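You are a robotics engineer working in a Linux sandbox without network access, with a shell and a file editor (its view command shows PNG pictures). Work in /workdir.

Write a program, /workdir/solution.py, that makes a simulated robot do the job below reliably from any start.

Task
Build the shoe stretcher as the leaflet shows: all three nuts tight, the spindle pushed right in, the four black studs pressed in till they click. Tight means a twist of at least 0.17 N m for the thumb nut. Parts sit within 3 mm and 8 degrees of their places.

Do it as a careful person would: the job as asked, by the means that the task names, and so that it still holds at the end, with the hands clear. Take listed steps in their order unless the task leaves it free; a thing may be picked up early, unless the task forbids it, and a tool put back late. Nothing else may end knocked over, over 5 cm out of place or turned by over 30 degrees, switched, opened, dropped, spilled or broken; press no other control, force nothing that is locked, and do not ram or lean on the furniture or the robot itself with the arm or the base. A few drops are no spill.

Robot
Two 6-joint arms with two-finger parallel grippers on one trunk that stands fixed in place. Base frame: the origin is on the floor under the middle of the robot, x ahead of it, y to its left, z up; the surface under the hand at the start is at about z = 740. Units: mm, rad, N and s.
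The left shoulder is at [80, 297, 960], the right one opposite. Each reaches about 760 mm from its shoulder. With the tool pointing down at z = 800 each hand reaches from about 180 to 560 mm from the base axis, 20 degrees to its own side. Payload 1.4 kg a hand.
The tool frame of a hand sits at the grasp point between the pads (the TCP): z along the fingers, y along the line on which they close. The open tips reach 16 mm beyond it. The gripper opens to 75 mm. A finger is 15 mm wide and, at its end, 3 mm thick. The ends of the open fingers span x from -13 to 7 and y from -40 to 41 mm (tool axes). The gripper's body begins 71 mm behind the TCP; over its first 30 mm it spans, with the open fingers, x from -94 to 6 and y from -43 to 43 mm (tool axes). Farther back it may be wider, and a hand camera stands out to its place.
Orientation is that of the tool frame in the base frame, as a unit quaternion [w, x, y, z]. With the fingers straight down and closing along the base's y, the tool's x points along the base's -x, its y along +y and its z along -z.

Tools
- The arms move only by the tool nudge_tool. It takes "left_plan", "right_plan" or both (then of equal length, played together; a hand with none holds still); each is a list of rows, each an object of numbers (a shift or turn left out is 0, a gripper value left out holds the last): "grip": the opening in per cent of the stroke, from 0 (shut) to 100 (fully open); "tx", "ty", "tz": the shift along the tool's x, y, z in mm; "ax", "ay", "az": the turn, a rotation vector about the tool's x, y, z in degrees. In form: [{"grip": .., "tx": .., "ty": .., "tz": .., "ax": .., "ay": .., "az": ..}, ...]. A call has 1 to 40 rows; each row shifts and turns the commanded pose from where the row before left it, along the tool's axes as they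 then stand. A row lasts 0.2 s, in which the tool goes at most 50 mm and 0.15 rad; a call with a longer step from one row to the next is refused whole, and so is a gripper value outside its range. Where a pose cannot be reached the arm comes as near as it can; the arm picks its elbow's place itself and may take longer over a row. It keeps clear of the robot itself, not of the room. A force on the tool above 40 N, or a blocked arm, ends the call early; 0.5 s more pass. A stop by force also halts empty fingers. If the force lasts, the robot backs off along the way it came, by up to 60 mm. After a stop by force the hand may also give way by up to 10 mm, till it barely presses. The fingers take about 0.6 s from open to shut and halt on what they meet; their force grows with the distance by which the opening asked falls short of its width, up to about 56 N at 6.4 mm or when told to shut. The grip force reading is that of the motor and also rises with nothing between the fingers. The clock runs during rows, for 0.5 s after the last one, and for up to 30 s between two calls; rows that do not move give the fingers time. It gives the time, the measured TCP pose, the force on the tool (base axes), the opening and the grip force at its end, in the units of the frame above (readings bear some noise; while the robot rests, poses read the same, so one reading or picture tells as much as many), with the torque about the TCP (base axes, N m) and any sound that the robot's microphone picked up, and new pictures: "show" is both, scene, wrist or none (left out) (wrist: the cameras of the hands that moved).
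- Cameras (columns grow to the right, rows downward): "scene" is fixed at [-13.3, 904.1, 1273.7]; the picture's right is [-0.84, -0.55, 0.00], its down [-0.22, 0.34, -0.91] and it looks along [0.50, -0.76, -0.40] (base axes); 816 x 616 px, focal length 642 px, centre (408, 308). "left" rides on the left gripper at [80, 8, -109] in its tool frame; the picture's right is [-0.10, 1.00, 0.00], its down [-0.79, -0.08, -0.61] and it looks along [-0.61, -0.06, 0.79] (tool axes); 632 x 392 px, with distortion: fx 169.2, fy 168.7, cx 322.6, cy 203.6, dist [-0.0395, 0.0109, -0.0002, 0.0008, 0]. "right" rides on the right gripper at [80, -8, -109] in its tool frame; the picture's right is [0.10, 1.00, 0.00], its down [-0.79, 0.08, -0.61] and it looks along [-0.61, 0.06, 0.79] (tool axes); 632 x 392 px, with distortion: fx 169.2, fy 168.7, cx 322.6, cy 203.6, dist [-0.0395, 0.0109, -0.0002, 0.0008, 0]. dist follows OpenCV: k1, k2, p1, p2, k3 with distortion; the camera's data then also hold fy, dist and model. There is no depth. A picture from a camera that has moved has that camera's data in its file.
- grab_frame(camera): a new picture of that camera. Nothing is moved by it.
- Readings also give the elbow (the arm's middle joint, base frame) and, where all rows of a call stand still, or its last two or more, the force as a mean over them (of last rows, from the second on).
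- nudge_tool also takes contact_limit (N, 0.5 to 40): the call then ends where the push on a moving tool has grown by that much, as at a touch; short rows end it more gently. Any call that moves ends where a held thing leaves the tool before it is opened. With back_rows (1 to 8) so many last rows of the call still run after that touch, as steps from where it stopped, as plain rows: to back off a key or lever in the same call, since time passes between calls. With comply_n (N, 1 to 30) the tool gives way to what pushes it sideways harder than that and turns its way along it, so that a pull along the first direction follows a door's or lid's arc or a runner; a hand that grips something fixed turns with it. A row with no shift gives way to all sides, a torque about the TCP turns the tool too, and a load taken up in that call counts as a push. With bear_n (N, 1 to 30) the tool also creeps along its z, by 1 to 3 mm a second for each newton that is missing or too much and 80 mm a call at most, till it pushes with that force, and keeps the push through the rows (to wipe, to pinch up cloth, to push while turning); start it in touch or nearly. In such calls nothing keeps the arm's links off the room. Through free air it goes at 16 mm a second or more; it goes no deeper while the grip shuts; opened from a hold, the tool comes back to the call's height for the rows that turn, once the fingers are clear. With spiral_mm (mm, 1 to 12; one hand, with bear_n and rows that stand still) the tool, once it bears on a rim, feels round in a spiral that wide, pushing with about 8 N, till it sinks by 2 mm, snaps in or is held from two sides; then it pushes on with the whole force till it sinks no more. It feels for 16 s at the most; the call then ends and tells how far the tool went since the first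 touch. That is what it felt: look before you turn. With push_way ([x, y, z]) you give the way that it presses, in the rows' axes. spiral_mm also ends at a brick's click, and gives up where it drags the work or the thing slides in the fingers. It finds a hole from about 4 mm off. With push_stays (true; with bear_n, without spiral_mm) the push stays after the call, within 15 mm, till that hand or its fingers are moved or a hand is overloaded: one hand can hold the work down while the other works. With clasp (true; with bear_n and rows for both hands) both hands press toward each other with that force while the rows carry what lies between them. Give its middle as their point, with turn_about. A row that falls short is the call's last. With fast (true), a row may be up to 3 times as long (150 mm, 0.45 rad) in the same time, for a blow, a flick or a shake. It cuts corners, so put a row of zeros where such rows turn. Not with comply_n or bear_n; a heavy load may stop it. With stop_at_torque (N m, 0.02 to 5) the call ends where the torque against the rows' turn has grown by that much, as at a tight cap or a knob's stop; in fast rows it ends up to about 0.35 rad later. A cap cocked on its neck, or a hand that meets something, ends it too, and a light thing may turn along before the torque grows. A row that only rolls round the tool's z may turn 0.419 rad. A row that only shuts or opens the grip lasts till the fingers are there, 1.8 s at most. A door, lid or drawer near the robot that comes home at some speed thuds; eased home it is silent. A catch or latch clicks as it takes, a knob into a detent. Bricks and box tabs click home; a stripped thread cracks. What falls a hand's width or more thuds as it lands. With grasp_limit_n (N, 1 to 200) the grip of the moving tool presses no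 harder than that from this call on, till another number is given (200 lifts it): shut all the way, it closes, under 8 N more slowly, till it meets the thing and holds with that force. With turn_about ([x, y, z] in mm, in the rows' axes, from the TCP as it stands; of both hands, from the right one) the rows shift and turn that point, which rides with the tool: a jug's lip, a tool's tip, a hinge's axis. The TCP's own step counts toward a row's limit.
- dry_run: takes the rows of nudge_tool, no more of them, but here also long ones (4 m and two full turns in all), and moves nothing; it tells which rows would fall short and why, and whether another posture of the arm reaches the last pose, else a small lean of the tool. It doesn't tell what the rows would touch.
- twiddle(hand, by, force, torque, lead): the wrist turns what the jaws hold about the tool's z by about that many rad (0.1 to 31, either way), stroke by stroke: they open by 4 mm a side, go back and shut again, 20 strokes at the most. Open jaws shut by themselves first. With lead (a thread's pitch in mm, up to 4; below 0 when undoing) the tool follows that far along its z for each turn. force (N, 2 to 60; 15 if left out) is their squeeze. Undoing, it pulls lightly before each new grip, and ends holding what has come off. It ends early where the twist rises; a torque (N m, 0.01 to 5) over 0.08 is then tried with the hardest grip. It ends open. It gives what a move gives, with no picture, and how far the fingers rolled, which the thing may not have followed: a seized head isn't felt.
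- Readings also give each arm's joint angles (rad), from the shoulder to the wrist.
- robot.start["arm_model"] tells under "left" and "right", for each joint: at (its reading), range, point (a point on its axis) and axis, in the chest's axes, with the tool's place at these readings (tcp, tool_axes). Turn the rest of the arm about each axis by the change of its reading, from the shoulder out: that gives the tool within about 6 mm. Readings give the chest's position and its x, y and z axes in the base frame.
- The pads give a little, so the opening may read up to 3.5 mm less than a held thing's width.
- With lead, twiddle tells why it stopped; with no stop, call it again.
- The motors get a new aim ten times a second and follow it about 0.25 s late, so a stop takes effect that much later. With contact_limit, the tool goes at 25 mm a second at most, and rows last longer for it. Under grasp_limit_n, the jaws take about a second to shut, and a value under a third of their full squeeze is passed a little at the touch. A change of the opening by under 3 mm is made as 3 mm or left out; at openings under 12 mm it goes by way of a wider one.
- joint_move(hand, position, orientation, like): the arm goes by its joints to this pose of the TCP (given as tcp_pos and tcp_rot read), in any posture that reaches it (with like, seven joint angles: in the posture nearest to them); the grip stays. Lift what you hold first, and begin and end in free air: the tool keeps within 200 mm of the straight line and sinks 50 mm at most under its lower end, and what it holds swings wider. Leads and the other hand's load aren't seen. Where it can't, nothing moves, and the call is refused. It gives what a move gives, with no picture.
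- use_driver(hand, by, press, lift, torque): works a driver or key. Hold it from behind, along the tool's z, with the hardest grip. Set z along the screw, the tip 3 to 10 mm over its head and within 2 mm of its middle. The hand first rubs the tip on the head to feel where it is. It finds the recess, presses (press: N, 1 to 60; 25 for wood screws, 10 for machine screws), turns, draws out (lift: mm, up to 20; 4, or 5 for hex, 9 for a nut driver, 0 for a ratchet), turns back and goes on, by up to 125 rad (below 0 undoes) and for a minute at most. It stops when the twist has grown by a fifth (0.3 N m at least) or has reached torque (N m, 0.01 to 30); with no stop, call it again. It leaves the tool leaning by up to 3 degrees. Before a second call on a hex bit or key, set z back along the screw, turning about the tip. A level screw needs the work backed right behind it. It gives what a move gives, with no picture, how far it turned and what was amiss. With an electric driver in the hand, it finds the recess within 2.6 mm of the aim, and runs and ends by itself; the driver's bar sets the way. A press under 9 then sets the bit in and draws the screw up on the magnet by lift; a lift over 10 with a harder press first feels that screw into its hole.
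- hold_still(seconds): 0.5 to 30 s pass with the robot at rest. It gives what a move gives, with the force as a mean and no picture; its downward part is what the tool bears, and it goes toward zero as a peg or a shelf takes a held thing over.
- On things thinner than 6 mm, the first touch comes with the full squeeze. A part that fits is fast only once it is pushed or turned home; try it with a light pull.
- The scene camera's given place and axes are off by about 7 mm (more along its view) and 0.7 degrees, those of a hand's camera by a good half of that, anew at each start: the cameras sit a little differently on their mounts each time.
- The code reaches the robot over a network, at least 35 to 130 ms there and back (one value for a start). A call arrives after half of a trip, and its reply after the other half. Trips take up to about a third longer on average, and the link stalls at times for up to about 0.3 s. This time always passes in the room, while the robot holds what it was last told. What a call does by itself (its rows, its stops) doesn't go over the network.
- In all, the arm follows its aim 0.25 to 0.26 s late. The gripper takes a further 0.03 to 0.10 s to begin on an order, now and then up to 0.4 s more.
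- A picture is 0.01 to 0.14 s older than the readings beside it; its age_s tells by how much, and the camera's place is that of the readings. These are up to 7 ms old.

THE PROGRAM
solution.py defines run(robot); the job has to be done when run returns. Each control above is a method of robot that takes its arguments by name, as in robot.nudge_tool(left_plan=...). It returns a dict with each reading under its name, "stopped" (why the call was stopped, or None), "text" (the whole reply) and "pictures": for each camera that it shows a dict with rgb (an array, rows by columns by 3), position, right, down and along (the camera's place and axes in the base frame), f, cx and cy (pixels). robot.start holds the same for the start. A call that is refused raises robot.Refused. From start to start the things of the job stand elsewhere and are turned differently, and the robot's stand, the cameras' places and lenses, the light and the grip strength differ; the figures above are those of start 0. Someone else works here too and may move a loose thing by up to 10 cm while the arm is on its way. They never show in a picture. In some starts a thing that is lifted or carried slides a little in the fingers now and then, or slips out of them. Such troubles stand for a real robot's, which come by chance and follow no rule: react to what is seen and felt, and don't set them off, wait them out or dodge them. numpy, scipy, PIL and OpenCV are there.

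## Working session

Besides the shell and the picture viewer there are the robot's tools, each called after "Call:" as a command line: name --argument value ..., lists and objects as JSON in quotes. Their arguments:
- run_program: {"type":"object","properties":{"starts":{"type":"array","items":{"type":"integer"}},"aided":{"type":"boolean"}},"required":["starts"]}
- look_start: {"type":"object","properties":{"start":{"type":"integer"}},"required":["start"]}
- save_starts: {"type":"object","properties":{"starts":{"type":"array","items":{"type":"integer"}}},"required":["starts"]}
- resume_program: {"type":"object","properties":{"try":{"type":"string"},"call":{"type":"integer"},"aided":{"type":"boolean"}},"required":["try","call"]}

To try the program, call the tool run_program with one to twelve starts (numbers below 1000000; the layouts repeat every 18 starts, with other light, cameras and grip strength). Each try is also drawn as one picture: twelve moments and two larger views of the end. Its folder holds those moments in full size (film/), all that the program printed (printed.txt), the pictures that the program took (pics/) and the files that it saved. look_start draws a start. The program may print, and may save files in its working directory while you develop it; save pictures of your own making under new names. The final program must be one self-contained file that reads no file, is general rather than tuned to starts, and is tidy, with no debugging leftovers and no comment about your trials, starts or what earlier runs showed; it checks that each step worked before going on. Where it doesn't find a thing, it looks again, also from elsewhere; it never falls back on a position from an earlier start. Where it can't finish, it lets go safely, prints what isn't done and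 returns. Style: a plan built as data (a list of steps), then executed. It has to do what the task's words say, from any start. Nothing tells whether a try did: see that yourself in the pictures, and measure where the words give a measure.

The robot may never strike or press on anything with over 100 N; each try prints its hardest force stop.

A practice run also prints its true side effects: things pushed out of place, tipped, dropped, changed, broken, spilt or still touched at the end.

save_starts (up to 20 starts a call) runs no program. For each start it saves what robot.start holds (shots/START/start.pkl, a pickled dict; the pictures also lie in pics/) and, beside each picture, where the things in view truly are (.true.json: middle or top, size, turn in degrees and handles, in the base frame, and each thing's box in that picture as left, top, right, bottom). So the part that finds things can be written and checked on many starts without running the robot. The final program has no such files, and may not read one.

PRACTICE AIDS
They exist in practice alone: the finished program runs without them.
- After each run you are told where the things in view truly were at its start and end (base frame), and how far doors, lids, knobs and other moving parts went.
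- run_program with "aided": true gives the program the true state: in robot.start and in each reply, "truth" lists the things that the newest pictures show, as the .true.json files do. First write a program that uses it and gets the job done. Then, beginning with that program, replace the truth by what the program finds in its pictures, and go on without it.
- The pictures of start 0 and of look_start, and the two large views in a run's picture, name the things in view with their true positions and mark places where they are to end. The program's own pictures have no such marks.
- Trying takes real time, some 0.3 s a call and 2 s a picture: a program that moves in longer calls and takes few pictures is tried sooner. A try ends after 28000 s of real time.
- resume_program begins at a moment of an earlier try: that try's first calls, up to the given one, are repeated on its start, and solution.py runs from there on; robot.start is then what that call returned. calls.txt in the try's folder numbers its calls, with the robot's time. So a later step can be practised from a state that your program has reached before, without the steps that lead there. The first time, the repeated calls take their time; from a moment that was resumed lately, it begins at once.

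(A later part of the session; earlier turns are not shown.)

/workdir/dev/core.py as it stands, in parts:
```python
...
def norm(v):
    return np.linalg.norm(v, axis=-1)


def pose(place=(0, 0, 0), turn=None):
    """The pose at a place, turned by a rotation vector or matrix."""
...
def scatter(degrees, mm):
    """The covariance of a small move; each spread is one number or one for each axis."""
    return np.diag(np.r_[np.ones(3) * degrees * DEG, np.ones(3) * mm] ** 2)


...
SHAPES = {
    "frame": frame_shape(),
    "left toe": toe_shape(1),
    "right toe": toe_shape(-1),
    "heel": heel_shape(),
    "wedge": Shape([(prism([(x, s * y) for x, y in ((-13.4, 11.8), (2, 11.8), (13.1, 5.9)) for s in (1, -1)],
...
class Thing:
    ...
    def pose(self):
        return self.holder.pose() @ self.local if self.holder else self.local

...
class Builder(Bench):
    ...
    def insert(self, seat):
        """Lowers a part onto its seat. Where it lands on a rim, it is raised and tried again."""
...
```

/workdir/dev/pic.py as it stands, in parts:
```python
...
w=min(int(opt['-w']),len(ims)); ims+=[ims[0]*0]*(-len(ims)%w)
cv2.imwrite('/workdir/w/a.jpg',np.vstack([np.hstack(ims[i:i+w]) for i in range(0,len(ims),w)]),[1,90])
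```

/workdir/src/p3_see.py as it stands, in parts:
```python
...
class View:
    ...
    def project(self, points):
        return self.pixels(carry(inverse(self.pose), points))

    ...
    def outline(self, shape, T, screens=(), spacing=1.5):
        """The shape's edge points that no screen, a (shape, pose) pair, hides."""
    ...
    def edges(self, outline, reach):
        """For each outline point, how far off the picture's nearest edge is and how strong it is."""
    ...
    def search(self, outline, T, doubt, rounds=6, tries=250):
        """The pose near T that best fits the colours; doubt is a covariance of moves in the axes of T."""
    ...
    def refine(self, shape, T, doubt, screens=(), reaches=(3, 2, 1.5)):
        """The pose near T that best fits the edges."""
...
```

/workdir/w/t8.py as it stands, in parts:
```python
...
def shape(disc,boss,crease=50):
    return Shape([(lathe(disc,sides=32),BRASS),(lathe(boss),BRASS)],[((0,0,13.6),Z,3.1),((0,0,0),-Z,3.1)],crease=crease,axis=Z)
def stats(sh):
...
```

```bash
cd /workdir; cat src/p4_world.py; cat dev/ed.py; cat w/t8.py
```

```text
# ---------------------------------------------------------------- what is known

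def on_table(T, degrees, mm):
    """The covariance, in the axes of T, of sliding and turning on a level surface."""
    M = np.kron(np.eye(2), T[:3, :3].T)
    return M @ scatter((0.02, 0.02, degrees), (mm, mm, 0.03)) @ M.T


class Thing:
    """A part or fixture. Its holder is a hand, the frame or, on the table, None."""

    def __init__(self, world, kind, T, doubt, holder=None):
        self.world, self.kind, self.shape = world, kind, SHAPES[kind]
        self.slot = world.spare.pop() if world.spare else world.reserve(6)
        self.score, self.credit, self.nearest = 0.0, 0.0, np.inf
        self.place(T, doubt, holder)
        world.things.append(self)

    def place(self, T, doubt, holder=None):
        self.holder, self.local = holder, inverse(holder.pose()) @ T if holder else T
        self.world.doubt[self.slot, :] = self.world.doubt[:, self.slot] = 0
        self.unsettle(doubt)

    def unsettle(self, doubt):
        self.world.doubt[self.slot, self.slot] += doubt

    def pose(self):
        return self.holder.pose() @ self.local if self.holder else self.local

    def riders(self):
        return [thing for thing in self.world.things if thing.holder is self]

    def load(self):
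        return [(rider.kind, rider.local) for rider in self.riders()]

    def middle(self):
        return carry(self.pose(), self.shape.middle)

    def sway(self):
        """How the thing moves with each unknown of the world."""
        J = self.holder.sway() if self.holder else np.zeros((6, len(self.world.doubt)))
        J[:, self.slot] += twist_map(self.pose())
        return J

    def play(self, degrees, mm):
        """The covariance of the ways in which it may have been moved."""
        if isinstance(self.holder, Arm):
            down, sideways = self.pose()[2, :3], np.clip(self.shape.radius / 45, 0, 1) ** 2
            return scatter(degrees, sideways * mm / 2) + np.pad(np.outer(down, down), (3, 0)) * (1 - sideways ** 2) * mm ** 2 / 4
        return scatter(degrees / 4, mm / 4) if self.holder else on_table(self.pose(), degrees, mm)


class Arm:
    """An arm's readings, and the calibration that turns them into the true pose of its tool."""

    SPREAD = np.r_[[1.2 * DEG] * 5, 2.5 * DEG, [2.0] * 3, [0.25 * DEG] * 3, [1.0] * 3, np.array([0.1, 0.3, 0.4]) * DEG]
    SAG_JOINTS, SAG = (1, 3, 4), np.array([0.06, 0.45, 0.85]) * DEG
    SLACK = scatter(0.13, 0.45)

    def __init__(self, world, name):
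        self.world, self.name, self.side = world, name, SIDES[name]
        self.slot, self.slack = world.reserve(len(self.SPREAD)), world.reserve(6)
        world.doubt[self.slot, self.slot] = np.diag(self.SPREAD ** 2)
        world.doubt[self.slack, self.slack] = self.SLACK
        self.reading, self.opening, self.mount, self.tone, self.known = None, 75.0, None, None, None

    def read(self, reply):
        w, x, y, z = reply[f"{self.name}_tcp_rot"]
        reading = pose(reply[f"{self.name}_tcp_pos"], Rotation.from_quat([x, y, z, w]).as_matrix())
        if self.reading is not None:
            mm, degrees = gap_between(self.reading, reading)
            keep, world = np.exp(-0.15 * np.sqrt(mm + 3 * degrees)), self.world
            world.errors[self.slack] *= keep
            world.doubt[self.slack, :] *= keep
            world.doubt[:, self.slack] *= keep
            world.doubt[self.slack, self.slack] += (1 - keep ** 2) * self.SLACK
        self.reading, self.opening, self.known = reading, reply[f"{self.name}_gripper_width"], None
        self.force = np.array(reply[f"{self.name}_force"], float)
        self.torque = np.array(reply[f"{self.name}_ft_torque"], float)

    def _terms(self, q):
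        """The stand's pose, the joints' errors, the tool's offset and the levers of the hand's weight."""
        errors, frames = self.world.errors[self.slot], arm_chain(self.side, q)
        tilt = np.r_[self.world.errors[self.world.tilt], 0]
        stand = shift(*errors[6:9]) @ spin(tilt, 1 / DEG, arm_base(0))
        weight = carry(frames[5], -70 * Z)
        levers = np.array([np.cross(Z, weight - frames[j][:3, 3]) @ frames[j][:3, int(j < 4)] / 100
                           for j in self.SAG_JOINTS])
        offsets = errors[:6].copy()
        offsets[list(self.SAG_JOINTS)] += levers * (self.SAG + errors[15:])
        return stand, offsets, nudge(errors[9:15] + self.world.errors[self.slack]), levers

    def pose(self):
        if self.known is None:
            q = arm_joints(self.side, self.reading)
            stand, offsets, tool, levers = self._terms(q)
            frames = [stand @ F for F in arm_chain(self.side, q + offsets)]
            T, J = frames[6] @ tool, np.zeros((6, len(self.world.doubt)))
            joints = np.array([twist_map(F)[:, axis] for F, axis in zip(frames, JOINT_AXES)]).T
            J[:, self.world.tilt] = twist_map(pose(arm_base(0)))[:, :2]
            J[:, self.slot] = np.c_[joints, np.eye(6)[:, 3:], twist_map(T), joints[:, self.SAG_JOINTS] * levers]
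            J[:, self.slack] = twist_map(T)
            self.known = T, J
        return self.known[0]

    def pose_for(self, reading):
        """Where the tool truly is when the arm reads so."""
        q = arm_joints(self.side, reading)
        stand, offsets, tool, _ = self._terms(q)
        return stand @ arm_chain(self.side, q + offsets)[6] @ tool

    def play(self, mm):
        """The covariance of the tool's own error when a thing is seen so far off its place."""
        return scatter(0.03 * mm, 0.3 * mm)

    def sway(self):
        self.pose()
        return self.known[1].copy()

    def bearing(self, spot):
        """The direction from the shoulder to a spot, in degrees."""
        return np.arctan2(*(spot - arm_base(self.side))[1::-1]) / DEG

    def joints_for(self, tools):
        """Roughly what the joints read when the tool truly is at each of these poses."""
        stand, offsets, tool, _ = self._terms(np.array([0, 0.6, 1.7, 0.85, 0, 0]))
        return arm_joints(self.side, inverse(stand) @ tools @ inverse(tool)) - offsets

    def reading_for(self, T, force=(0, 0, 0)):
        """The command under which the tool truly is at T, while its soft joints let it push with a force."""
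        stand, offsets, tool, _ = self._terms(arm_joints(self.side, T))
        q = arm_joints(self.side, inverse(stand) @ T @ inverse(tool), 0.25) - offsets
        *frames, end = arm_chain(self.side, q)
        torques = [np.cross(end[:3, 3] - F[:3, 3], force) @ F[:3, axis] for F, axis in zip(frames, JOINT_AXES)]
        return arm_chain(self.side, q + torques / STIFFNESS)[6]

    def bodies(self, T=None):
        T = self.pose() if T is None else T
        return [(FINGERS[s], T @ shift(y=s * self.opening / 2)) for s in FINGERS] + [(PALM, T)]

    def find_mount(self, picture):
        """Where the camera sits on the hand, from the outline of the open fingers."""
        view = View(picture)
        view.pose = inverse(self.reading) @ view.pose
        level = np.log(view.image).mean(2)
        view.colours = np.dstack([level < np.median(level[330:380, 300:350]) + 0.45] * HOLE).astype(np.float32)
        *fingers, palm = self.bodies(np.eye(4))
        both = Shape([(carry(T, corners), BLACK) for shape, T in fingers for corners in shape.corners], crease=179)
        lever = twist_map(view.pose)
        doubt = lever @ scatter(0.25, 3.5) @ lever.T
        T = view.search(view.outline(both, np.eye(4), [palm]), np.eye(4), doubt)
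        self.mount = inverse(view.refine(both, T, doubt, [palm], (3, 2, 1.5, 1.5))) @ view.pose


class World:
    """A Kalman filter over the errors of both arms and the poses of all things."""

    MATCH, FIND = 0.5, 0.55

    def __init__(self):
        self.errors, self.doubt, self.spare = np.zeros(0), np.zeros((0, 0)), []
        self.arms, self.things, self.loads, self.lost, self.clicked = [], [], dict(HOLDERS), [], False
        self.tilt = self.reserve(2)
        self.doubt[self.tilt, self.tilt] = np.eye(2) * DEG ** 2

    def reserve(self, count):
        self.errors, self.doubt = np.pad(self.errors, (0, count)), np.pad(self.doubt, (0, count))
        for arm in self.arms:
            arm.known = None
        return slice(len(self.errors) - count, len(self.errors))

    def named(self, kind):
        return [thing for thing in self.things if thing.kind == kind]

    def forget(self, thing):
        if thing.kind in HOLDERS and len(self.named(thing.kind)) == 1:
            self.loads[thing.kind] = thing.load()
        for rider in thing.riders():
            self.forget(rider)
        self.things.remove(thing)
        self.spare.append(thing.slot)

    def lose(self, thing):
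        """Forgets a thing, and notes where to look for it."""
        self.lost.append(thing.middle())
        self.forget(thing)

    def bodies(self, but=None):
        return [(thing.shape, thing.pose()) for thing in self.things if not but or but not in (thing, thing.holder)]

    def screens(self, but=None):
        return [body for arm in self.arms for body in arm.bodies()] + self.bodies(but)

    def view(self, arm, picture):
        view = View(picture)
        view.pose = arm.pose() @ arm.mount
        if arm.tone is None:
            arm.tone = view.table_tone()
        view.sort_colours(arm.tone)
        return view

    def track(self, arm, view, thing, plays=(3, 10)):
        """Fits a thing to a picture and learns from it. True: seen; False: not there; None: out of sight."""
        T, screens, shape = thing.pose(), self.screens(thing), thing.shape.laden(thing.load())
        outline = view.outline(shape, T, screens)
        if outline.rim.sum() < 12:
            return None
        J = twist_map(inverse(T)) @ (thing.sway() - arm.sway())
        M, best = twist_map(inverse(T) @ arm.pose()), (-1, 0, T, 0)
        for play, search in [(0, False), (0, True)] + [(play, True) for play in plays]:
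            doubt = 2 * J @ self.doubt @ J.T + scatter(0.15, 0.2)
            doubt += (thing.play(play, play) + M @ arm.play(play) @ M.T) * bool(play)
            found = view.refine(shape, view.search(outline, T, doubt) if search else T, doubt, screens)
            fitted = view.outline(shape, found, screens)
            odds = 0.35 + 0.6 * np.exp(-0.5 * norm(np.divide(gap_between(T, found), (4, 6))) ** 2) if search else 1
            if odds * view.support(fitted) > best[0]:
                best = (odds * view.support(fitted), view.agreement(fitted), found, play)
            if best[1] > self.MATCH + 0.2:
                break
        _, thing.score, found, play = best
        if thing.score < self.MATCH:
            return False
        if play:
            thing.unsettle(thing.play(play, play))
            self.doubt[arm.slack, arm.slack] += arm.play(play) * (thing.holder is not arm)
        self.learn_laden(arm, view, thing, found)
        return True

    def choose(self, arm, view, thing, poses, doubt, least=MATCH):
        """Puts a thing at the first of the poses, or at one that the picture bears out clearly better; False if none."""
        screens, shape = self.screens(thing), thing.shape.laden(thing.load())
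        fits = [view.refine(shape, view.search(view.outline(shape, T, screens), T, doubt, 4, 150), doubt, screens)
                for T in poses]
        outlines = [view.outline(shape, T, screens) for T in fits]
        best = int(np.argmax([view.support(outline) * (0.8 if k else 1) for k, outline in enumerate(outlines)]))
        thing.score = view.agreement(outlines[best])
        if thing.score > least:
            thing.place(poses[best], doubt, thing.holder)
            self.learn_laden(arm, view, thing, fits[best])
        return thing.score > least

    def learn_laden(self, arm, view, thing, found):
        """Learns from a thing and from the best seen of those that ride on it."""
        if not thing.riders():
            return self.learn(arm, view, thing, found)
        moved, fits = found @ inverse(thing.pose()), []
        for member in [thing, *thing.riders()]:
            screens = [body for a in self.arms for body in a.bodies()]
            screens += [(t.shape, moved @ t.pose() if thing in (t, t.holder) else t.pose())
                        for t in self.things if t is not member]
            T = view.refine(member.shape, moved @ member.pose(), scatter(0.4, 0.5), screens, (1.5, 1.5))
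            outline = view.outline(member.shape, T, screens)
            if view.agreement(outline) > self.MATCH:
                fits.append((-outline.rim.sum(), len(fits), member, inverse(view.pose) @ T))
        for _, _, member, seen in sorted(fits)[:4]:
            self.learn(arm, view, member, view.pose @ seen)

    def learn(self, arm, view, thing, found):
        """Takes in that the picture shows a thing at the pose found."""
        T, shape = thing.pose(), thing.shape
        J = twist_map(inverse(T)) @ (thing.sway() - arm.sway())
        pixel = norm(T[:3, 3] - view.pose[:3, 3]) / view.focal[0]
        screens = self.screens(thing) + [(rider.shape, found @ rider.local) for rider in thing.riders()]
        H, g = view.evidence(view.outline(shape, found, screens), 1.5, found)
        soften = np.linalg.inv(np.eye(6) + H @ scatter(0.2 * pixel / shape.radius / DEG, 0.1 * pixel))
        H, g = soften @ H, soften @ (g + H @ move_of(inverse(T) @ found))
        expected = J @ self.doubt @ J.T
        gain = np.linalg.inv(np.eye(6) + H @ expected)
        if (gain @ g) @ expected @ (gain @ g) > 30:
            thing.unsettle(thing.play(3, 3))
            gain = np.linalg.inv(np.eye(6) + H @ J @ self.doubt @ J.T)
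        reach = self.doubt @ J.T
        self.doubt -= reach @ gain @ H @ reach.T
        self.doubt = (self.doubt + self.doubt.T) / 2
        change = reach @ gain @ g
        self.errors += change
        for other in self.things:
            other.local = other.local @ nudge(change[other.slot])
        for other in self.arms:
            other.known = None
        view.pose = arm.pose() @ arm.mount

    def observe(self, arm, view, kinds, fallen=False, area=None):
        """Follows the known things in a picture, corrects those of these kinds that were mistaken, adds new ones."""
        def distance(T):
            return norm(T[:3, 3] - view.pose[:3, 3])

        def rate(thing, score):
            thing.credit = 0.7 * thing.credit + (score - 0.42) * min(1.5, 300 / distance(thing.pose()))
            if score > self.FIND:
                thing.nearest = min(thing.nearest, distance(thing.pose()))

        for thing in sorted(self.things, key=lambda t: distance(t.pose()) / t.shape.radius):
            thing.score = 0.0
            if thing.kind in LOOKS and distance(thing.pose()) < 600 and not thing.holder:
                seen = self.track(arm, view, thing, ())
                if seen or (seen is False and view.share_shown(thing.shape, thing.pose(), self.screens(thing)) > 0.8):
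                    rate(thing, thing.score)
        open_to_doubt = [t for t in self.things if t.kind in kinds and not t.holder and (
            t.score < self.MATCH or (t.kind not in HOLDERS and distance(t.pose()) < 1.1 * t.nearest))]
        settled = [t for t in self.things if t not in open_to_doubt and t.holder not in open_to_doubt]
        for score, kind, guess, found, doubt in list(self.discover(arm, view, kinds, settled, fallen, area)):
            shape = SHAPES[kind]
            rivals = [t for t in open_to_doubt if t in self.things and norm(t.middle() - carry(found, shape.middle)) < 22]
            same = [t for t in rivals if t.kind == kind and t.score > self.MATCH
                    and gap_between(shape.alike(found, t.pose()), t.pose())[1] < 15]
            if same or any(score < t.score + 0.04 or (distance(found) > 1.3 * t.nearest and t.credit > score - 0.42)
                           for t in rivals):
                continue
            for rival in rivals:
                self.forget(rival)
            thing = Thing(self, kind, guess, on_table(guess, 30, 50) + doubt)
            for load, place in self.loads.get(kind, ()):
                Thing(self, load, guess @ place, scatter(0.5, 0.6), thing)
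            self.learn(arm, view, thing, found)
            rate(thing, score)
        for kind in kinds:
            ranked = sorted(self.named(kind), key=lambda t: (not t.holder, -t.credit))
            for k, thing in enumerate(ranked):
                if not thing.holder and (k >= COUNTS[kind] or thing.credit < -0.15):
                    self.forget(thing)

    def discover(self, arm, view, kinds, settled, fallen=False, area=None):
        """What the picture shows of these kinds besides the settled things: score, kind, guess, fit and doubt."""
        shapes, finds = {kind: SHAPES[kind].laden(self.loads.get(kind)) for kind in kinds}, []
        for colour in sorted({LOOKS[kind].colour for kind in kinds}):
            beneath = [t for t in settled if fallen and t.kind in HOLDERS and LOOKS[t.kind].colour != colour]
            floors = [(t.shape, t.pose()) for t in beneath]
            screens = [body for a in self.arms for body in a.bodies()] + finds
            screens += [(t.shape, t.pose()) for t in settled if t not in beneath]
            floor, heights = view.covered(floors), relief(floors)
            akin = {WOOD: (BRASS, 0.9), BRASS: (WOOD, 0.75), BLUE: (WOOD, bool(self.loads["frame"]))}.get(colour, (0, 0))
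            field = view.colours[..., colour] + akin[1] * view.colours[..., akin[0]] * (1 - floor)
            field = 2 * field - 1 + sum(view.colours[..., c] for c in (BLACK, RED) if c != colour)
            for _ in range(2):
                free, before = 1 - view.covered(screens), len(screens)
                batches = [[("link", T) for T in view.hole_pairs(free, area)]] if colour == STEEL else (
                    [(kind, T) for kind, shape in shapes.items() if LOOKS[kind].colour == colour
                     for T in view.best_guesses(LOOKS[kind], shape, fallen, field * free, blob)]
                    for blob in view.blobs(colour, free, floor, area))
                for guesses in batches:
                    guesses = [(kind, view.raised(shapes[kind], T, heights)) for kind, T in guesses]
                    for doubt in (scatter(0.15, 0.2), scatter(5, 1.5))[:1 + fallen]:
                        fits = [(*self.try_out(arm, view, shapes[kind], T, doubt, screens), kind, T) for kind, T in guesses]
                        score, T, kind, guess = max(fits, key=lambda fit: fit[0], default=(0, 0, 0, 0))
                        if score > self.FIND and all(norm(S[:3, 3] - T[:3, 3]) > 18 for _, S in screens):
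                            screens.append((shapes[kind], T))
                            finds.append(screens[-1])
                            yield score, kind, guess, T, doubt
                            break
                if len(screens) == before:
                    break

    def try_out(self, arm, view, shape, guess, doubt, screens):
        J = twist_map(inverse(guess)) @ arm.sway()
        doubt = doubt + J @ self.doubt @ J.T + on_table(guess, 5, 0.03 * shape.radius + 2)
        T = view.refine(shape, view.search(view.outline(shape, guess, screens), guess, doubt, 4, 150), doubt, screens)
        score = view.agreement(view.outline(shape, T, screens))
        return score * min(1, view.share_shown(shape, T, screens) + 0.3), T
def sub(p,*pairs):
    p='/workdir/src/'+p+'.py'*(not p.endswith('.py')); s=open(p).read()
    for a,b in pairs:
        if isinstance(a,tuple):
            i=s.index(a[0]); j=s.index(a[1],i) if a[1] else len(s); s=s[:i]+b+s[j:]
        else:
            assert s.count(a)==1,(p,a,s.count(a)); s=s.replace(a,b)
    open(p,'w').write(s)
import sys,pickle,glob; sys.path.insert(0,'/workdir/dev')
from core import *
np.set_printoptions(precision=2,suppress=True,linewidth=200)
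V=[]
for f in sorted(glob.glob('/workdir/w/nut3*.pk')):
  for run,n,p,P,tone,T,sc,tilt,held in pickle.load(open(f,'rb')):
    v=View(p); v.pose=P; v.sort_colours(tone); mt=np.arccos(T[2,2].clip(-1,1))/DEG
    if abs(mt-tilt)>120 and not held: T=T@spin(X,180,Z*6.8)
    elif abs(mt-tilt)>30: continue
    ang=np.arccos(unit(P[:3,3]-T[:3,3])@T[:3,2])/DEG
    V.append((v,T,[({'f1':FINGERS[1],'f-1':FINGERS[-1],'palm':PALM}[k],S) for k,S in sc],tilt,held,ang,run,n))
def shape(disc,boss,crease=50):
    return Shape([(lathe(disc,sides=32),BRASS),(lathe(boss),BRASS)],[((0,0,13.6),Z,3.1),((0,0,0),-Z,3.1)],crease=crease,axis=Z)
def stats(sh):
    out=[]
    for v,T,s,tilt,held,ang,run,n in V:
        d=scatter(1,1); F=v.refine(sh,v.search(v.outline(sh,T,s),T,d,4,150),d,s); out.append((ang,v.agreement(v.outline(sh,F,s))))
    out=np.array(out); txt=''
    for a,b in ((0,15),(15,50),(50,130),(130,165),(165,181)):
        m=(out[:,0]>=a)&(out[:,0]<b)
        if m.any(): txt+=f' {a}-{b}({m.sum()}):{np.percentile(out[m,1],[0,25,50])}'
    return txt
if __name__=='__main__':
  B=[(7.2,0),(7.2,5.3)]
  for disc in ([(10.3,4.3),(11.3,5.3),(11.3,12.6),(10.3,13.6)],[(10.3,4.3),(11.2,5.3),(10.8,12.8),(10.3,13.6)],[(10.3,4.3),(11,5.3),(11,12.6),(10.3,13.6)],[(10.7,4.6),(10.7,13.4)],[(9.8,4.3),(10.9,5.5),(10.7,13.5)]):
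    print(disc,'\n',stats(shape(disc,B)))
  R=[]
  for v,T,s,tilt,held,ang,run,n in V:
    if abs(T[2,2])>.9 and not held:
        U=T if T[2,2]>0 else T@spin(X,180,Z*6.8); R.append((tilt>90,min(ang,180-ang),v.roughness(v.refine(SHAPES['nut'],U,on_table(U,0,2)),(5.5,7,8.5),13.6)))
  R=np.array(R); print('up',np.sort(R[R[:,0]==0,2])[-12:]); print('down',R[R[:,0]==1][:,1:].T)
```

```bash
cd /workdir; cat src/p3_see.py; grep -n '"nut"' -A2 src/p1_shapes.py; export OMP_NUM_THREADS=1 OPENBLAS_NUM_THREADS=1; time python w/t8.py
```

```text
# ---------------------------------------------------------------- pictures

GAMMA = 2.0


def sample(image, pixels):
    pixels = pixels.astype(np.float32)
    return cv2.remap(image, pixels[..., 0], pixels[..., 1], cv2.INTER_LINEAR, borderMode=cv2.BORDER_REPLICATE)


def step_up(value, width):
    return 0.5 + 0.5 * np.tanh(value / width)


def steepness(profiles):
    """The relative change of brightness and hue along rows of colours."""
    change = (profiles[:, 2:] - profiles[:, :-2]) / profiles.mean(1, keepdims=True)
    level = change.mean(2, keepdims=True)
    return np.sqrt(level[..., 0] ** 2 + 1.5 * ((change - level) ** 2).sum(2))


@dataclass
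class Outline:
    """Edge points of a shape in a picture. On a shiny rod, the highlight may be taken for the edge."""
    points: np.ndarray
    pixels: np.ndarray
    normals: np.ndarray
    rim: np.ndarray
    colour: np.ndarray
    weight: np.ndarray
    shiny: np.ndarray


class View:
    """A picture with the pose of its camera."""

    def __init__(self, picture):
        self.focal = np.array([picture["f"], picture.get("fy", picture["f"])])
        self.centre = np.array([picture["cx"], picture["cy"]]) - 0.5
        self.lens = np.array(picture.get("dist", [0] * 5), float)
        levels = np.asarray(picture["rgb"], np.float32) + 20
        self.image, self.light = (cv2.GaussianBlur(field, (0, 0), 0.5) for field in (levels, levels ** GAMMA))
        self.size = np.array(self.image.shape[1::-1])
        axes = np.array([picture["right"], picture["down"], picture["along"]]).T
        self.pose = pose(picture["position"], Rotation.from_matrix(axes).as_matrix())
        self.colours, self.blurred = None, {}

    def pixels(self, seen):
        """Where points given in the camera's axes fall."""
        x = seen[..., :2] / np.maximum(seen[..., 2:], 1e-3)
        r2 = np.minimum((x * x).sum(-1, keepdims=True), 8)
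        k1, k2, p1, p2 = self.lens[:4]
        skew = 2 * x[..., :1] * x[..., 1:] * [p1, p2] + (r2 + 2 * x * x) * [p2, p1]
        return (x * (1 + k1 * r2 + k2 * r2 * r2) + skew) * self.focal + self.centre

    def project(self, points):
        return self.pixels(carry(inverse(self.pose), points))

    def inside(self, pixels, margin=3):
        return (pixels > margin).all(-1) & (pixels < self.size - 1 - margin).all(-1)

    def ground(self, pixels, height=TABLE):
        """Where the pixels' rays meet a level plane; rays that miss it end far away."""
        matrix = np.array([[self.focal[0], 0, self.centre[0]], [0, self.focal[1], self.centre[1]], [0, 0, 1]])
        x = cv2.undistortPointsIter(np.asarray(pixels, float).reshape(-1, 1, 2), matrix, self.lens,
                                    None, None, (1, 20, 0)).reshape(-1, 2)
        rays = np.c_[x, np.ones(len(x))] @ self.pose[:3, :3].T
        return self.pose[:3, 3] + rays * (height - self.pose[2, 3]) / np.minimum(rays[:, 2:], -1e-3)

    def table_tone(self, known=None):
        """The colour of the bare table, as logarithms; a known tone picks the pixels that show it."""
        grid = np.mgrid[10:self.size[0]:12, 10:self.size[1] // 2:6].reshape(2, -1).T
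        tones = np.log(self.image[grid[:, 1], grid[:, 0]])
        if known is None:
            ahead = tones[(np.abs(self.ground(grid)[:, :2] - (600, 0)) < (200, 330)).all(1)]
            ahead = ahead[ahead.mean(1) > np.median(ahead.mean(1)) - 0.25]
            known = ahead[np.argsort(ahead[:, 0] - ahead[:, 2])[len(ahead) // 4]]
        bare = (np.ptp(tones - known, axis=1) < 0.06) & (np.abs((tones - known).mean(1)) < 0.35)
        return np.median(tones[bare], 0) if bare.sum() > 100 else known

    def sort_colours(self, tone):
        """Rates every pixel for each material, by how it differs from the table's tone."""
        r, g, b = np.moveaxis(np.log(self.image) - self.table_tone(tone), 2, 0).astype(np.float32)
        warmth, flush, level = r - b, r - 2 * g + b, (r + g + b) / 3
        warm, blue = step_up(warmth - 0.24, 0.08), step_up(-warmth - 0.3, 0.14)
        red, brass = warm * step_up(flush - 0.2, 0.1), warm * step_up(-flush - 0.24, 0.08)
        bare = step_up(0.055 - np.hypot(warmth, flush), 0.015) * step_up(0.38 - np.abs(level), 0.05)
        lit = cv2.blur(level * bare, (81, 81)) / (cv2.blur(bare, (81, 81)) + 0.02)
        black = step_up(lit - level - 0.22, 0.09) * step_up(0.3 - np.abs(warmth), 0.06)
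        maps = {BLUE: blue, WOOD: warm - red - brass, BRASS: brass, BLACK: black, RED: red, STEEL: 1 - warm,
                WHITE: step_up(level - 0.2, 0.08) * step_up(0.08 - np.abs(warmth - 0.14), 0.02), BARE: bare}
        self.colours = np.stack([maps[c] for c in sorted(maps)], -1)

    def soft_colours(self, blur):
        if blur not in self.blurred:
            self.blurred[blur] = cv2.GaussianBlur(self.colours, (0, 0), blur)
        return self.blurred[blur]

    def outline(self, shape, T, screens=(), spacing=1.5):
        """The shape's edge points that no screen, a (shape, pose) pair, hides."""
        eye = self.pose[:3, 3]
        i, rim = shape.visible(carry(inverse(T), eye))
        M = inverse(self.pose) @ T
        seen = carry(M, shape.points[i])
        pixels = self.pixels(seen)
        along = (self.pixels(seen + 0.2 * shape.tangents[i] @ M[:3, :3].T) - pixels) / 0.2
        normals = unit(along[:, ::-1] * [1, -1])
        outward = shape.face_b[i] + shape.face_a[i] * (shape.colour[i] != HOLE)[:, None]
        normals *= np.sign(((self.pixels(seen + 0.2 * outward @ M[:3, :3].T) - pixels) * normals).sum(1))[:, None]
        weight = shape.lengths[i] * norm(along) / spacing
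        keep = (seen[:, 2] > 15) & self.inside(pixels) & (i * 0.618034 % 1 < weight)
        points, middle = carry(T, shape.points[i]), carry(T, shape.middle) - eye
        for screen, S in screens:
            other = carry(S, screen.middle) - eye
            cone = screen.radius / norm(other) + shape.radius / norm(middle)
            if keep.any() and (cone > 0.9 or norm(unit(other) - unit(middle)) < 1.3 * cone):
                back = inverse(S)
                keep[keep] = ~screen.hides(carry(back, eye), carry(back, points[keep]))
        colour = shape.colour[i[keep]]
        return Outline(points[keep], pixels[keep], normals[keep], rim[keep], colour, np.clip(weight[keep], 1, 2),
                       (colour == STEEL) & ~shape.sharp[i[keep]])

    def share_shown(self, shape, T, screens):
        share = self.outline(shape, T, screens).rim.sum() / max(self.outline(shape, T).rim.sum(), 1)
        return share * self.inside(self.project(carry(T, shape.probes))).mean()

    def edges(self, outline, reach):
        """For each outline point, how far off the picture's nearest edge is and how strong it is."""
        steps = np.arange(-reach - 1, reach + 1.01, 0.5)
        lines = outline.pixels[:, None] + steps[:, None] * outline.normals[:, None]
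        aside = outline.normals[:, None, ::-1] * [0.7, -0.7]
        profile = sum(sample(self.light, lines + k * aside) for k in (-1, 0, 1))
        slope, contrast = steepness(profile), steepness(profile ** (1 / GAMMA))
        inner, steps = slope[:, 1:-1], steps[2:-2]
        peaks = (inner >= slope[:, 2:]) & (inner > slope[:, :-2])
        best = np.argmax(peaks * np.sqrt(contrast[:, 1:-1]) * np.exp(-0.5 * (steps / (0.8 * reach)) ** 2), axis=1)
        rows = np.arange(len(best))
        a, b, c = (slope[rows, best + k] for k in range(3))
        offset = steps[best] + 0.25 * (a - c) / np.minimum(a - 2 * b + c, -1e-6)
        return np.clip(offset, -reach, reach), contrast[rows, best + 1] * peaks.any(1)

    def evidence(self, outline, reach, T):
        """Normal equations for the small move, in the axes of T, that lays the outline on the edges."""
        if len(outline.points) < 6:
            return np.zeros((6, 6)), np.zeros(6)
        offset, strength = self.edges(outline, reach)
        seen = carry(inverse(self.pose), outline.points)
        axes = (inverse(self.pose) @ T)[:3, :3].T
        slide = ((self.pixels(seen + 0.01 * axes[:, None]) - outline.pixels) * outline.normals).sum(2).T / 0.01
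        rows = np.c_[np.cross(carry(inverse(T), outline.points), slide), slide]
        weight = outline.weight * np.clip((strength - 0.03) / 0.12, 0, 1) / (1 + (offset / max(reach / 3, 0.5)) ** 2) ** 2
        weight *= np.where(outline.colour == STEEL, 1.2, 2.0) * min(1, 4 / np.sqrt(len(weight)))
        return rows.T @ (rows * weight[:, None]), rows.T @ (weight * offset)

    def agreement(self, outline):
        """From 0 to 1: how well edges and colours bear the outline out."""
        if outline.rim.sum() < 6:
            return 0.0
        offset, strength = self.edges(outline, 2)
        hit = np.clip((strength - 0.03) / 0.05, 0, 1) * np.exp(-0.5 * (offset / 0.55) ** 2)
        spots = np.rint(outline.pixels - 1.3 * outline.normals).astype(int)[outline.rim]
        filled = self.colours[spots[:, 1], spots[:, 0], outline.colour[outline.rim]].mean()
        weights = outline.weight * np.where(outline.shiny, 0.25, np.where(outline.rim, 1, 0.5))
        return float(np.average(hit, weights=weights) * min(1, filled / 0.5))

    def support(self, outline):
        """How much of the picture speaks for an outline."""
        return max(self.agreement(outline) - 0.15, 0) * outline.weight.sum()

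    def roughness(self, T, radii, height):
        """How much the brightness changes from ring to ring around the z axis of T."""
        rings = carry(T, lathe([(radius, height) for radius in radii])).reshape(len(radii), -1, 3)
        return np.abs(np.diff(np.log(sample(self.image, self.project(rings))).mean(-1), axis=0)).mean()

    def search(self, outline, T, doubt, rounds=6, tries=250):
        """The pose near T that best fits the colours; doubt is a covariance of moves in the axes of T."""
        use = outline.rim & ((outline.colour != STEEL) | (outline.colour[outline.rim] == STEEL).all())
        if use.sum() < 6:
            return T
        points, normals, colour = carry(inverse(T), outline.points[use]), outline.normals[use], outline.colour[use]
        root, M = np.linalg.cholesky(doubt + 1e-10 * np.eye(6)), inverse(self.pose) @ T
        first = np.clip(np.sqrt(np.diag(doubt)[3:].max()) * self.focal[0] / norm(M[:3, 3]), 1, 6)
        mean, width, dice = np.zeros(6), np.ones(6), np.random.default_rng(0)
        for k in range(rounds):
            blur = max(1, round(first * 0.65 ** k))
            draws = mean + dice.normal(size=(tries, 6)) * width
            moves = draws @ root.T
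            moved = points @ Rotation.from_rotvec(moves[:, :3]).as_matrix().transpose(0, 2, 1) + moves[:, None, 3:]
            pixels, colours = self.pixels(carry(M, moved)), self.soft_colours(blur)
            spots = [np.clip(np.rint(pixels + s * blur * normals).astype(int), 0, self.size - 1) for s in (-1.2, 1.2)]
            within, without = (colours[p[..., 1], p[..., 0], colour] for p in spots)
            score = (within - without).mean(1) - 0.003 * (draws ** 2).sum(1)
            best = draws[np.argsort(-score)[:tries // 15]]
            mean, width = best.mean(0), 1.1 * best.std(0) + 0.1 * width
        return T @ nudge(root @ mean)

    def refine(self, shape, T, doubt, screens=(), reaches=(3, 2, 1.5)):
        """The pose near T that best fits the edges."""
        moved = np.zeros(6)
        for reach in reaches:
            H, g = self.evidence(self.outline(shape, T, screens), reach, T)
            step = np.linalg.solve(np.eye(6) + doubt @ H, doubt @ (g + H @ moved)) - moved
            T, moved = T @ nudge(step), moved + step
        return T

    def patches(self, shape, T):
        """The convex pieces of the shape's silhouette, as corner pixels."""
        seen = [carry(inverse(self.pose) @ T, corners) for corners in shape.corners]
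        seen = [points[points[:, 2] > 10] for points in seen]
        return [cv2.convexHull(self.pixels(points).astype(np.float32)) for points in seen if len(points) > 2]

    def covered(self, bodies):
        """The mask of the pixels that bodies cover."""
        return cv2.dilate(paint([patch for body in bodies for patch in self.patches(*body)], self.size), None)

    def chart(self, field, points):
        """The values of a picture's field at places in the room; 0 where they are out of view."""
        seen = carry(inverse(self.pose), points)
        pixels = self.pixels(seen)
        return sample(field, pixels) * (self.inside(pixels) & (seen[..., 2] > 0.35 * norm(seen)))

    def shadow(self, shape, T, height):
        """The convex pieces of the silhouette without its steel pins, cast from the eye onto a level plane."""
        eye = self.pose[:3, 3]
        rays = [carry(T, corners) - eye for corners, colour in zip(shape.corners, shape.colours)
                if colour != STEEL or set(shape.colours) == {STEEL}]
        return [cv2.convexHull((eye + ray * (height - eye[2]) / np.minimum(ray[:, 2:], -1))[:, :2].astype(np.float32))
                for ray in rays]

    def guesses(self, shape, up, colour, field, blob):
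        """Poses on the table in which the shape's silhouette fits a blob, each with its gain. A black part merges
        with its shadow, so that its silhouette does not tell how it is turned."""
        rest = shape.lying(up)
        centre = carry(rest, shape.body_centre(colour))
        height, rest = TABLE + centre[2], shift(*-centre[:2]) @ rest
        spots = self.ground(blob, height)[:, :2]
        low, high = spots.min(0), spots.max(0)
        extent = np.ptp(np.vstack(self.shadow(shape, flat(*spots.mean(0)) @ rest, height)), axis=0).max()
        if not 0.2 < (high - low).max() / extent < 4:
            return []
        cell, origin = extent / 40, low - extent
        grid = np.moveaxis(np.indices(((high - origin + extent) / cell).astype(int)[::-1])[::-1], 0, 2) * cell + origin
        window = self.chart(field, np.dstack([grid, np.full(grid.shape[:2], height)]))

        def cover(T):
            gain, share, step = slide(self.shadow(shape, T, height), window, origin, cell)
            return gain, share, shift(*step) @ T

        upright = abs(unit(up) @ (Z if shape.axis is None else shape.axis)) > 0.99
        span = 360 if not upright else 1 if shape.axis is not None else 180 if shape.twofold else 360
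        ring = [cover(flat(*spots.mean(0), yaw) @ rest) for yaw in range(0, span, 12)]
        if colour == BLACK and upright:
            return [(max(fit[0] for fit in ring), T) for _, share, T in ring[::2] if share > 0.45]
        found = []
        for k, (gain, share, T) in enumerate(ring):
            if share > 0.15 and gain >= max(ring[k - 1][0], ring[(k + 1) % len(ring)][0]):
                for yaws in ((-5, 0, 5), (-2, 0, 2))[:1 + (shape.radius > 100)]:
                    turned = [spin(Z, yaw, carry(T, shape.middle)) @ T for yaw in yaws]
                    gain, share, T = max(map(cover, turned), key=lambda fit: fit[0])
                if share > 0.45:
                    found.append((gain, T))
        return sorted(found, key=lambda guess: -guess[0])[:4]

    def best_guesses(self, look, shape, fallen, field, blob):
        found = [guess for up in (look.rests + look.slants if fallen else look.rests[:1])
                 for guess in self.guesses(shape, up, look.colour, field, blob)]
        return [T for gain, T in found if gain > 0.8 * max(gain for gain, _ in found)]

    def raised(self, shape, T, heights):
        """The pose that looks like one on the table but lies on whatever a height map shows there."""
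        ray = carry(T, shape.middle) - self.pose[:3, 3]
        return shift(*ray / ray[2] * min(np.median(lookup(heights, carry(T, shape.probes))) - TABLE, 14)) @ T

    def hole_pairs(self, free, area):
        """Poses of the link plate on the table, from pairs of dark spots as far apart as its holes."""
        centre = area[0] if area else self.ground([self.centre - (0, 80)])[0]
        grid = np.moveaxis(np.mgrid[-220:220:1.25, -220:220:1.25], 0, 2) + centre[:2]
        points, level = np.dstack([grid, np.full(grid.shape[:2], TABLE + 3.6)]), np.log(self.image).mean(2)
        ring = cv2.getStructuringElement(cv2.MORPH_ELLIPSE, (9, 9))
        darkness = cv2.morphologyEx(self.chart(level, points), cv2.MORPH_BLACKHAT, ring)
        darkness = cv2.GaussianBlur(darkness, (0, 0), 1.5) * self.chart(np.float32(free), points)
        peaks = (darkness == cv2.dilate(darkness, ring)) & (darkness > 0.08) & (grid[..., 0] > PLATFORM_EDGE)
        spots = sorted(zip(-darkness[peaks], map(tuple, grid[peaks])))[:40]
        pairs = [(np.array(a), np.array(b)) for (_, b), (_, a) in itertools.combinations(spots, 2)
                 if abs(norm(np.subtract(a, b)) - 49) < 4]
        return [flat(*(a + b) / 2, np.arctan2(*(b - a)[::-1]) / DEG + 90) for a, b in pairs[:12]]

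    def blobs(self, colour, free, floor, area):
        """The pixels of each patch of a colour that borders on bare table or on the floor mask, largest first."""
        mask = cv2.morphologyEx((self.colours[..., colour] > 0.5) * free, cv2.MORPH_OPEN, np.ones((3, 3)))
        _, labels, stats, middles = cv2.connectedComponentsWithStats(mask)
        outside = cv2.dilate(mask, np.ones((5, 5))) == 0
        for k in 1 + np.argsort(-stats[1:, cv2.CC_STAT_AREA]):
            spot = self.ground(middles[k], TABLE + 12)[0]
            if stats[k, cv2.CC_STAT_AREA] >= 12 and within_reach(spot) and (not area or norm(spot - area[0]) < area[1]):
                around = outside & (cv2.dilate((labels == k).astype(np.uint8), np.ones((11, 11))) > 0)
                if np.maximum(self.colours[around, BARE], floor[around]).sum() > 0.2 * around.sum():
                    yield np.argwhere(labels == k)[:, ::-1]


def within_reach(spot):
    return spot[0] > 170 and abs(spot[1]) < 650 and min(norm((spot - arm_base(side))[:2]) for side in (1, -1)) < 800


def paint(patches, size, origin=0.0, scale=1.0):
    mask = np.zeros(np.array(size, int)[::-1], np.uint8)
    for patch in patches:
        cv2.fillConvexPoly(mask, np.rint(np.clip((patch - origin) * scale, -5e3, 5e3) * 8).astype(np.int32), 1, shift=3)
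    return mask


def slide(patches, window, origin, cell):
    """Slides a silhouette over a charted field: how well it fits at best, the mean under it, and the step to there."""
    corners = np.vstack(patches).reshape(-1, 2)
    low, size = corners.min(0) - 3 * cell, (np.ptp(corners, axis=0) / cell).astype(int) + 8
    if np.any(size[::-1] > window.shape):
        return 0, 0, np.zeros(2)
    inner = paint(patches, 2 * size, low - cell / 4, 2 / cell).astype(np.float32)
    inner = cv2.resize(cv2.erode(inner, None) / 2 + inner / 2, None, fx=0.5, fy=0.5)
    template = inner - (cv2.dilate(inner, np.ones((5, 5))) - cv2.dilate(inner, None))
    _, gain, _, (x, y) = cv2.minMaxLoc(cv2.matchTemplate(window, template, cv2.TM_CCORR))
    share = (window[y:y + size[1], x:x + size[0]] * inner).sum() / max(inner.sum(), 1)
    return gain / np.abs(template).sum(), share, origin + np.array([x, y]) * cell - low
222:    "nut": Shape([(lathe([(10.3, 4.3), (11.3, 5.3), (11.3, 12.6), (10.3, 13.6)], sides=32), BRASS),
223-                  (lathe([(7.2, 0), (7.2, 5.3)]), BRASS)],
224-                 [((0, 0, 13.6), Z, 3.1), ((0, 0, 0), -Z, 3.1)], crease=50, axis=Z),
--
266:    "nut": Look(BRASS, (Z, -Z, X), ((0.79, 0, 0.61),)),
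267-    "stud": Look(BLACK, (X,), ((0.75, 0, 0.66), (0.55, 0, -0.84), -Z)),
268-    "spindle": Look(RED, ((-0.04, 0, 1),)),
--
271:COUNTS = {**dict.fromkeys(LOOKS, 1), "nut": 3, "stud": 4}
272-HOLDERS = {
273-    "frame": [],
[(10.3, 4.3), (11.3, 5.3), (11.3, 12.6), (10.3, 13.6)] 
  0-15(18):[0.34 0.39 0.44] 15-50(104):[0.49 0.82 0.87] 50-130(23):[0.38 0.66 0.71] 130-165(17):[0.63 0.69 0.73] 165-181(11):[0.51 0.72 0.75]
[(10.3, 4.3), (11.2, 5.3), (10.8, 12.8), (10.3, 13.6)] 
  0-15(18):[0.68 0.71 0.72] 15-50(104):[0.49 0.66 0.69] 50-130(23):[0.16 0.61 0.65] 130-165(17):[0.48 0.61 0.65] 165-181(11):[0.7  0.74 0.78]
[(10.3, 4.3), (11, 5.3), (11, 12.6), (10.3, 13.6)] 
  0-15(18):[0.63 0.66 0.7 ] 15-50(104):[0.58 0.64 0.68] 50-130(23):[0.43 0.62 0.65] 130-165(17):[0.47 0.61 0.63] 165-181(11):[0.54 0.58 0.71]
[(10.7, 4.6), (10.7, 13.4)] 
  0-15(18):[0.67 0.73 0.74] 15-50(104):[0.53 0.6  0.64] 50-130(23):[0.37 0.56 0.62] 130-165(17):[0.39 0.56 0.59] 165-181(11):[0.52 0.59 0.73]
[(9.8, 4.3), (10.9, 5.5), (10.7, 13.5)] 
  0-15(18):[0.65 0.68 0.72] 15-50(104):[0.5  0.59 0.62] 50-130(23):[0.42 0.59 0.63] 130-165(17):[0.45 0.58 0.61] 165-181(11):[0.6  0.63 0.78]
up [0.03 0.03 0.03 0.03 0.03 0.03 0.04 0.04 0.04 0.04 0.04 0.04]
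down [[ 4.91 28.1  34.27 28.3  27.22 29.05 33.89 28.31 70.02 81.79  4.32 28.94  4.69 28.26  4.12 28.79  4.16 28.48]
 [ 0.31  0.21  0.18  0.2   0.17  0.11  0.13  0.26  0.16  0.14  0.2   0.07  0.19  0.08  0.2   0.06  0.19  0.08]]
real	0m21.522s
user	0m15.525s
sys	0m5.814s
```

```bash
cd /workdir; export OMP_NUM_THREADS=1 OPENBLAS_NUM_THREADS=1; cat > w/t9.py <<'E'
import sys; sys.path.insert(0,'/workdir/w')
from t8 import *
B=[(7.2,0),(7.2,5.3)]
for disc in ([(10.3,4.3),(11.3,5.3),(11.15,12.6),(10.3,13.6)],[(10.3,4.3),(11.15,5.3),(11.15,12.6),(10.15,13.6)],[(10.3,4.3),(11.3,5.3),(11.3,12.6),(10.6,13.6)],[(10.3,4.3),(11.3,5.3),(11.3,12.3),(10.3,13.6)],[(10.3,4.3),(11.3,5.3),(11.3,12.6),(10.0,13.6)],[(10.3,4.3),(11.2,5.3),(11.2,12.6),(10.3,13.6)]):
    print(disc,'\n',stats(shape(disc,B)))
D=[(10.3,4.3),(11.3,5.3),(11.3,12.6),(10.3,13.6)]
for c in (20,40,60): print(c,stats(shape(D,B,c)))
ims=[]
for v,T,s,tilt,held,ang,run,n in V:
    if ang<15 and len(ims)<6:
        sh=SHAPES['nut']; d=scatter(1,1); F=v.refine(sh,v.search(v.outline(sh,T,s),T,d,4,150),d,s); o=v.outline(sh,F,s)
        c=v.project(F[:3,3][None])[0].astype(int); S=8; r=22
        im=cv2.resize(np.clip(v.image-20,0,255).astype(np.uint8)[c[1]-r:c[1]+r,c[0]-r:c[0]+r],None,fx=S,fy=S,interpolation=cv2.INTER_CUBIC)
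        off,st=v.edges(o,2)
        for p,rim in zip(o.pixels,o.rim): cv2.circle(im,tuple(((p-c+r+.5)*S).astype(int)),1,(255,0,0) if rim else (0,0,255),-1)
        print(run,n,norm(v.pose[:3,3]-F[:3,3]),np.percentile(off[o.rim],[10,50,90]),o.rim.sum(),len(o.rim))
        ims.append(im)
cv2.imwrite('/workdir/w/a.jpg',np.vstack([np.hstack(ims[:3]),np.hstack(ims[3:6])])[...,::-1])
E
python w/t9.py
```

```text
[(10.3, 4.3), (11.3, 5.3), (11.15, 12.6), (10.3, 13.6)] 
  0-15(18):[0.39 0.45 0.51] 15-50(104):[0.54 0.8  0.84] 50-130(23):[0.14 0.62 0.71] 130-165(17):[0.61 0.66 0.71] 165-181(11):[0.68 0.73 0.76]
[(10.3, 4.3), (11.15, 5.3), (11.15, 12.6), (10.15, 13.6)] 
  0-15(18):[0.43 0.45 0.49] 15-50(104):[0.52 0.78 0.8 ] 50-130(23):[0.15 0.58 0.67] 130-165(17):[0.56 0.65 0.7 ] 165-181(11):[0.71 0.75 0.79]
[(10.3, 4.3), (11.3, 5.3), (11.3, 12.6), (10.6, 13.6)] 
  0-15(18):[0.46 0.51 0.52] 15-50(104):[0.49 0.77 0.79] 50-130(23):[0.09 0.64 0.71] 130-165(17):[0.64 0.67 0.73] 165-181(11):[0.43 0.73 0.75]
[(10.3, 4.3), (11.3, 5.3), (11.3, 12.3), (10.3, 13.6)] 
  0-15(18):[0.53 0.54 0.56] 15-50(104):[0.53 0.73 0.76] 50-130(23):[0.4  0.63 0.71] 130-165(17):[0.63 0.65 0.71] 165-181(11):[0.48 0.73 0.75]
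[(10.3, 4.3), (11.3, 5.3), (11.3, 12.6), (10.0, 13.6)] 
  0-15(18):[0.33 0.36 0.39] 15-50(104):[0.4  0.76 0.8 ] 50-130(23):[0.28 0.61 0.68] 130-165(17):[0.64 0.7  0.73] 165-181(11):[0.52 0.72 0.75]
[(10.3, 4.3), (11.2, 5.3), (11.2, 12.6), (10.3, 13.6)] 
  0-15(18):[0.39 0.44 0.48] 15-50(104):[0.55 0.79 0.83] 50-130(23):[0.12 0.62 0.72] 130-165(17):[0.61 0.66 0.71] 165-181(11):[0.72 0.74 0.77]
20  0-15(18):[0.49 0.51 0.52] 15-50(104):[0.44 0.7  0.73] 50-130(23):[0.33 0.6  0.66] 130-165(17):[0.5  0.62 0.66] 165-181(11):[0.4  0.63 0.65]
40  0-15(18):[0.49 0.51 0.52] 15-50(104):[0.44 0.7  0.73] 50-130(23):[0.33 0.6  0.66] 130-165(17):[0.5  0.62 0.66] 165-181(11):[0.4  0.63 0.65]
60  0-15(18):[0.34 0.39 0.44] 15-50(104):[0.49 0.82 0.87] 50-130(23):[0.38 0.66 0.71] 130-165(17):[0.63 0.69 0.73] 165-181(11):[0.51 0.72 0.75]
029_start3001 31 193.1602190728467 [-1.46 -0.97 -0.43] 32 44
029_start3001 68 192.71085575165228 [-1.46 -0.92 -0.41] 32 44
029_start3001 90 192.90254149728628 [-1.07 -0.91 -0.72] 33 45
029_start3002 32 204.18844272498995 [-1.37 -0.71 -0.46] 33 45
029_start3002 37 208.26792284154774 [-1.33 -0.84 -0.44] 33 44
029_start3002 41 208.46536576480824 [-1.16 -0.92 -0.62] 33 44
```

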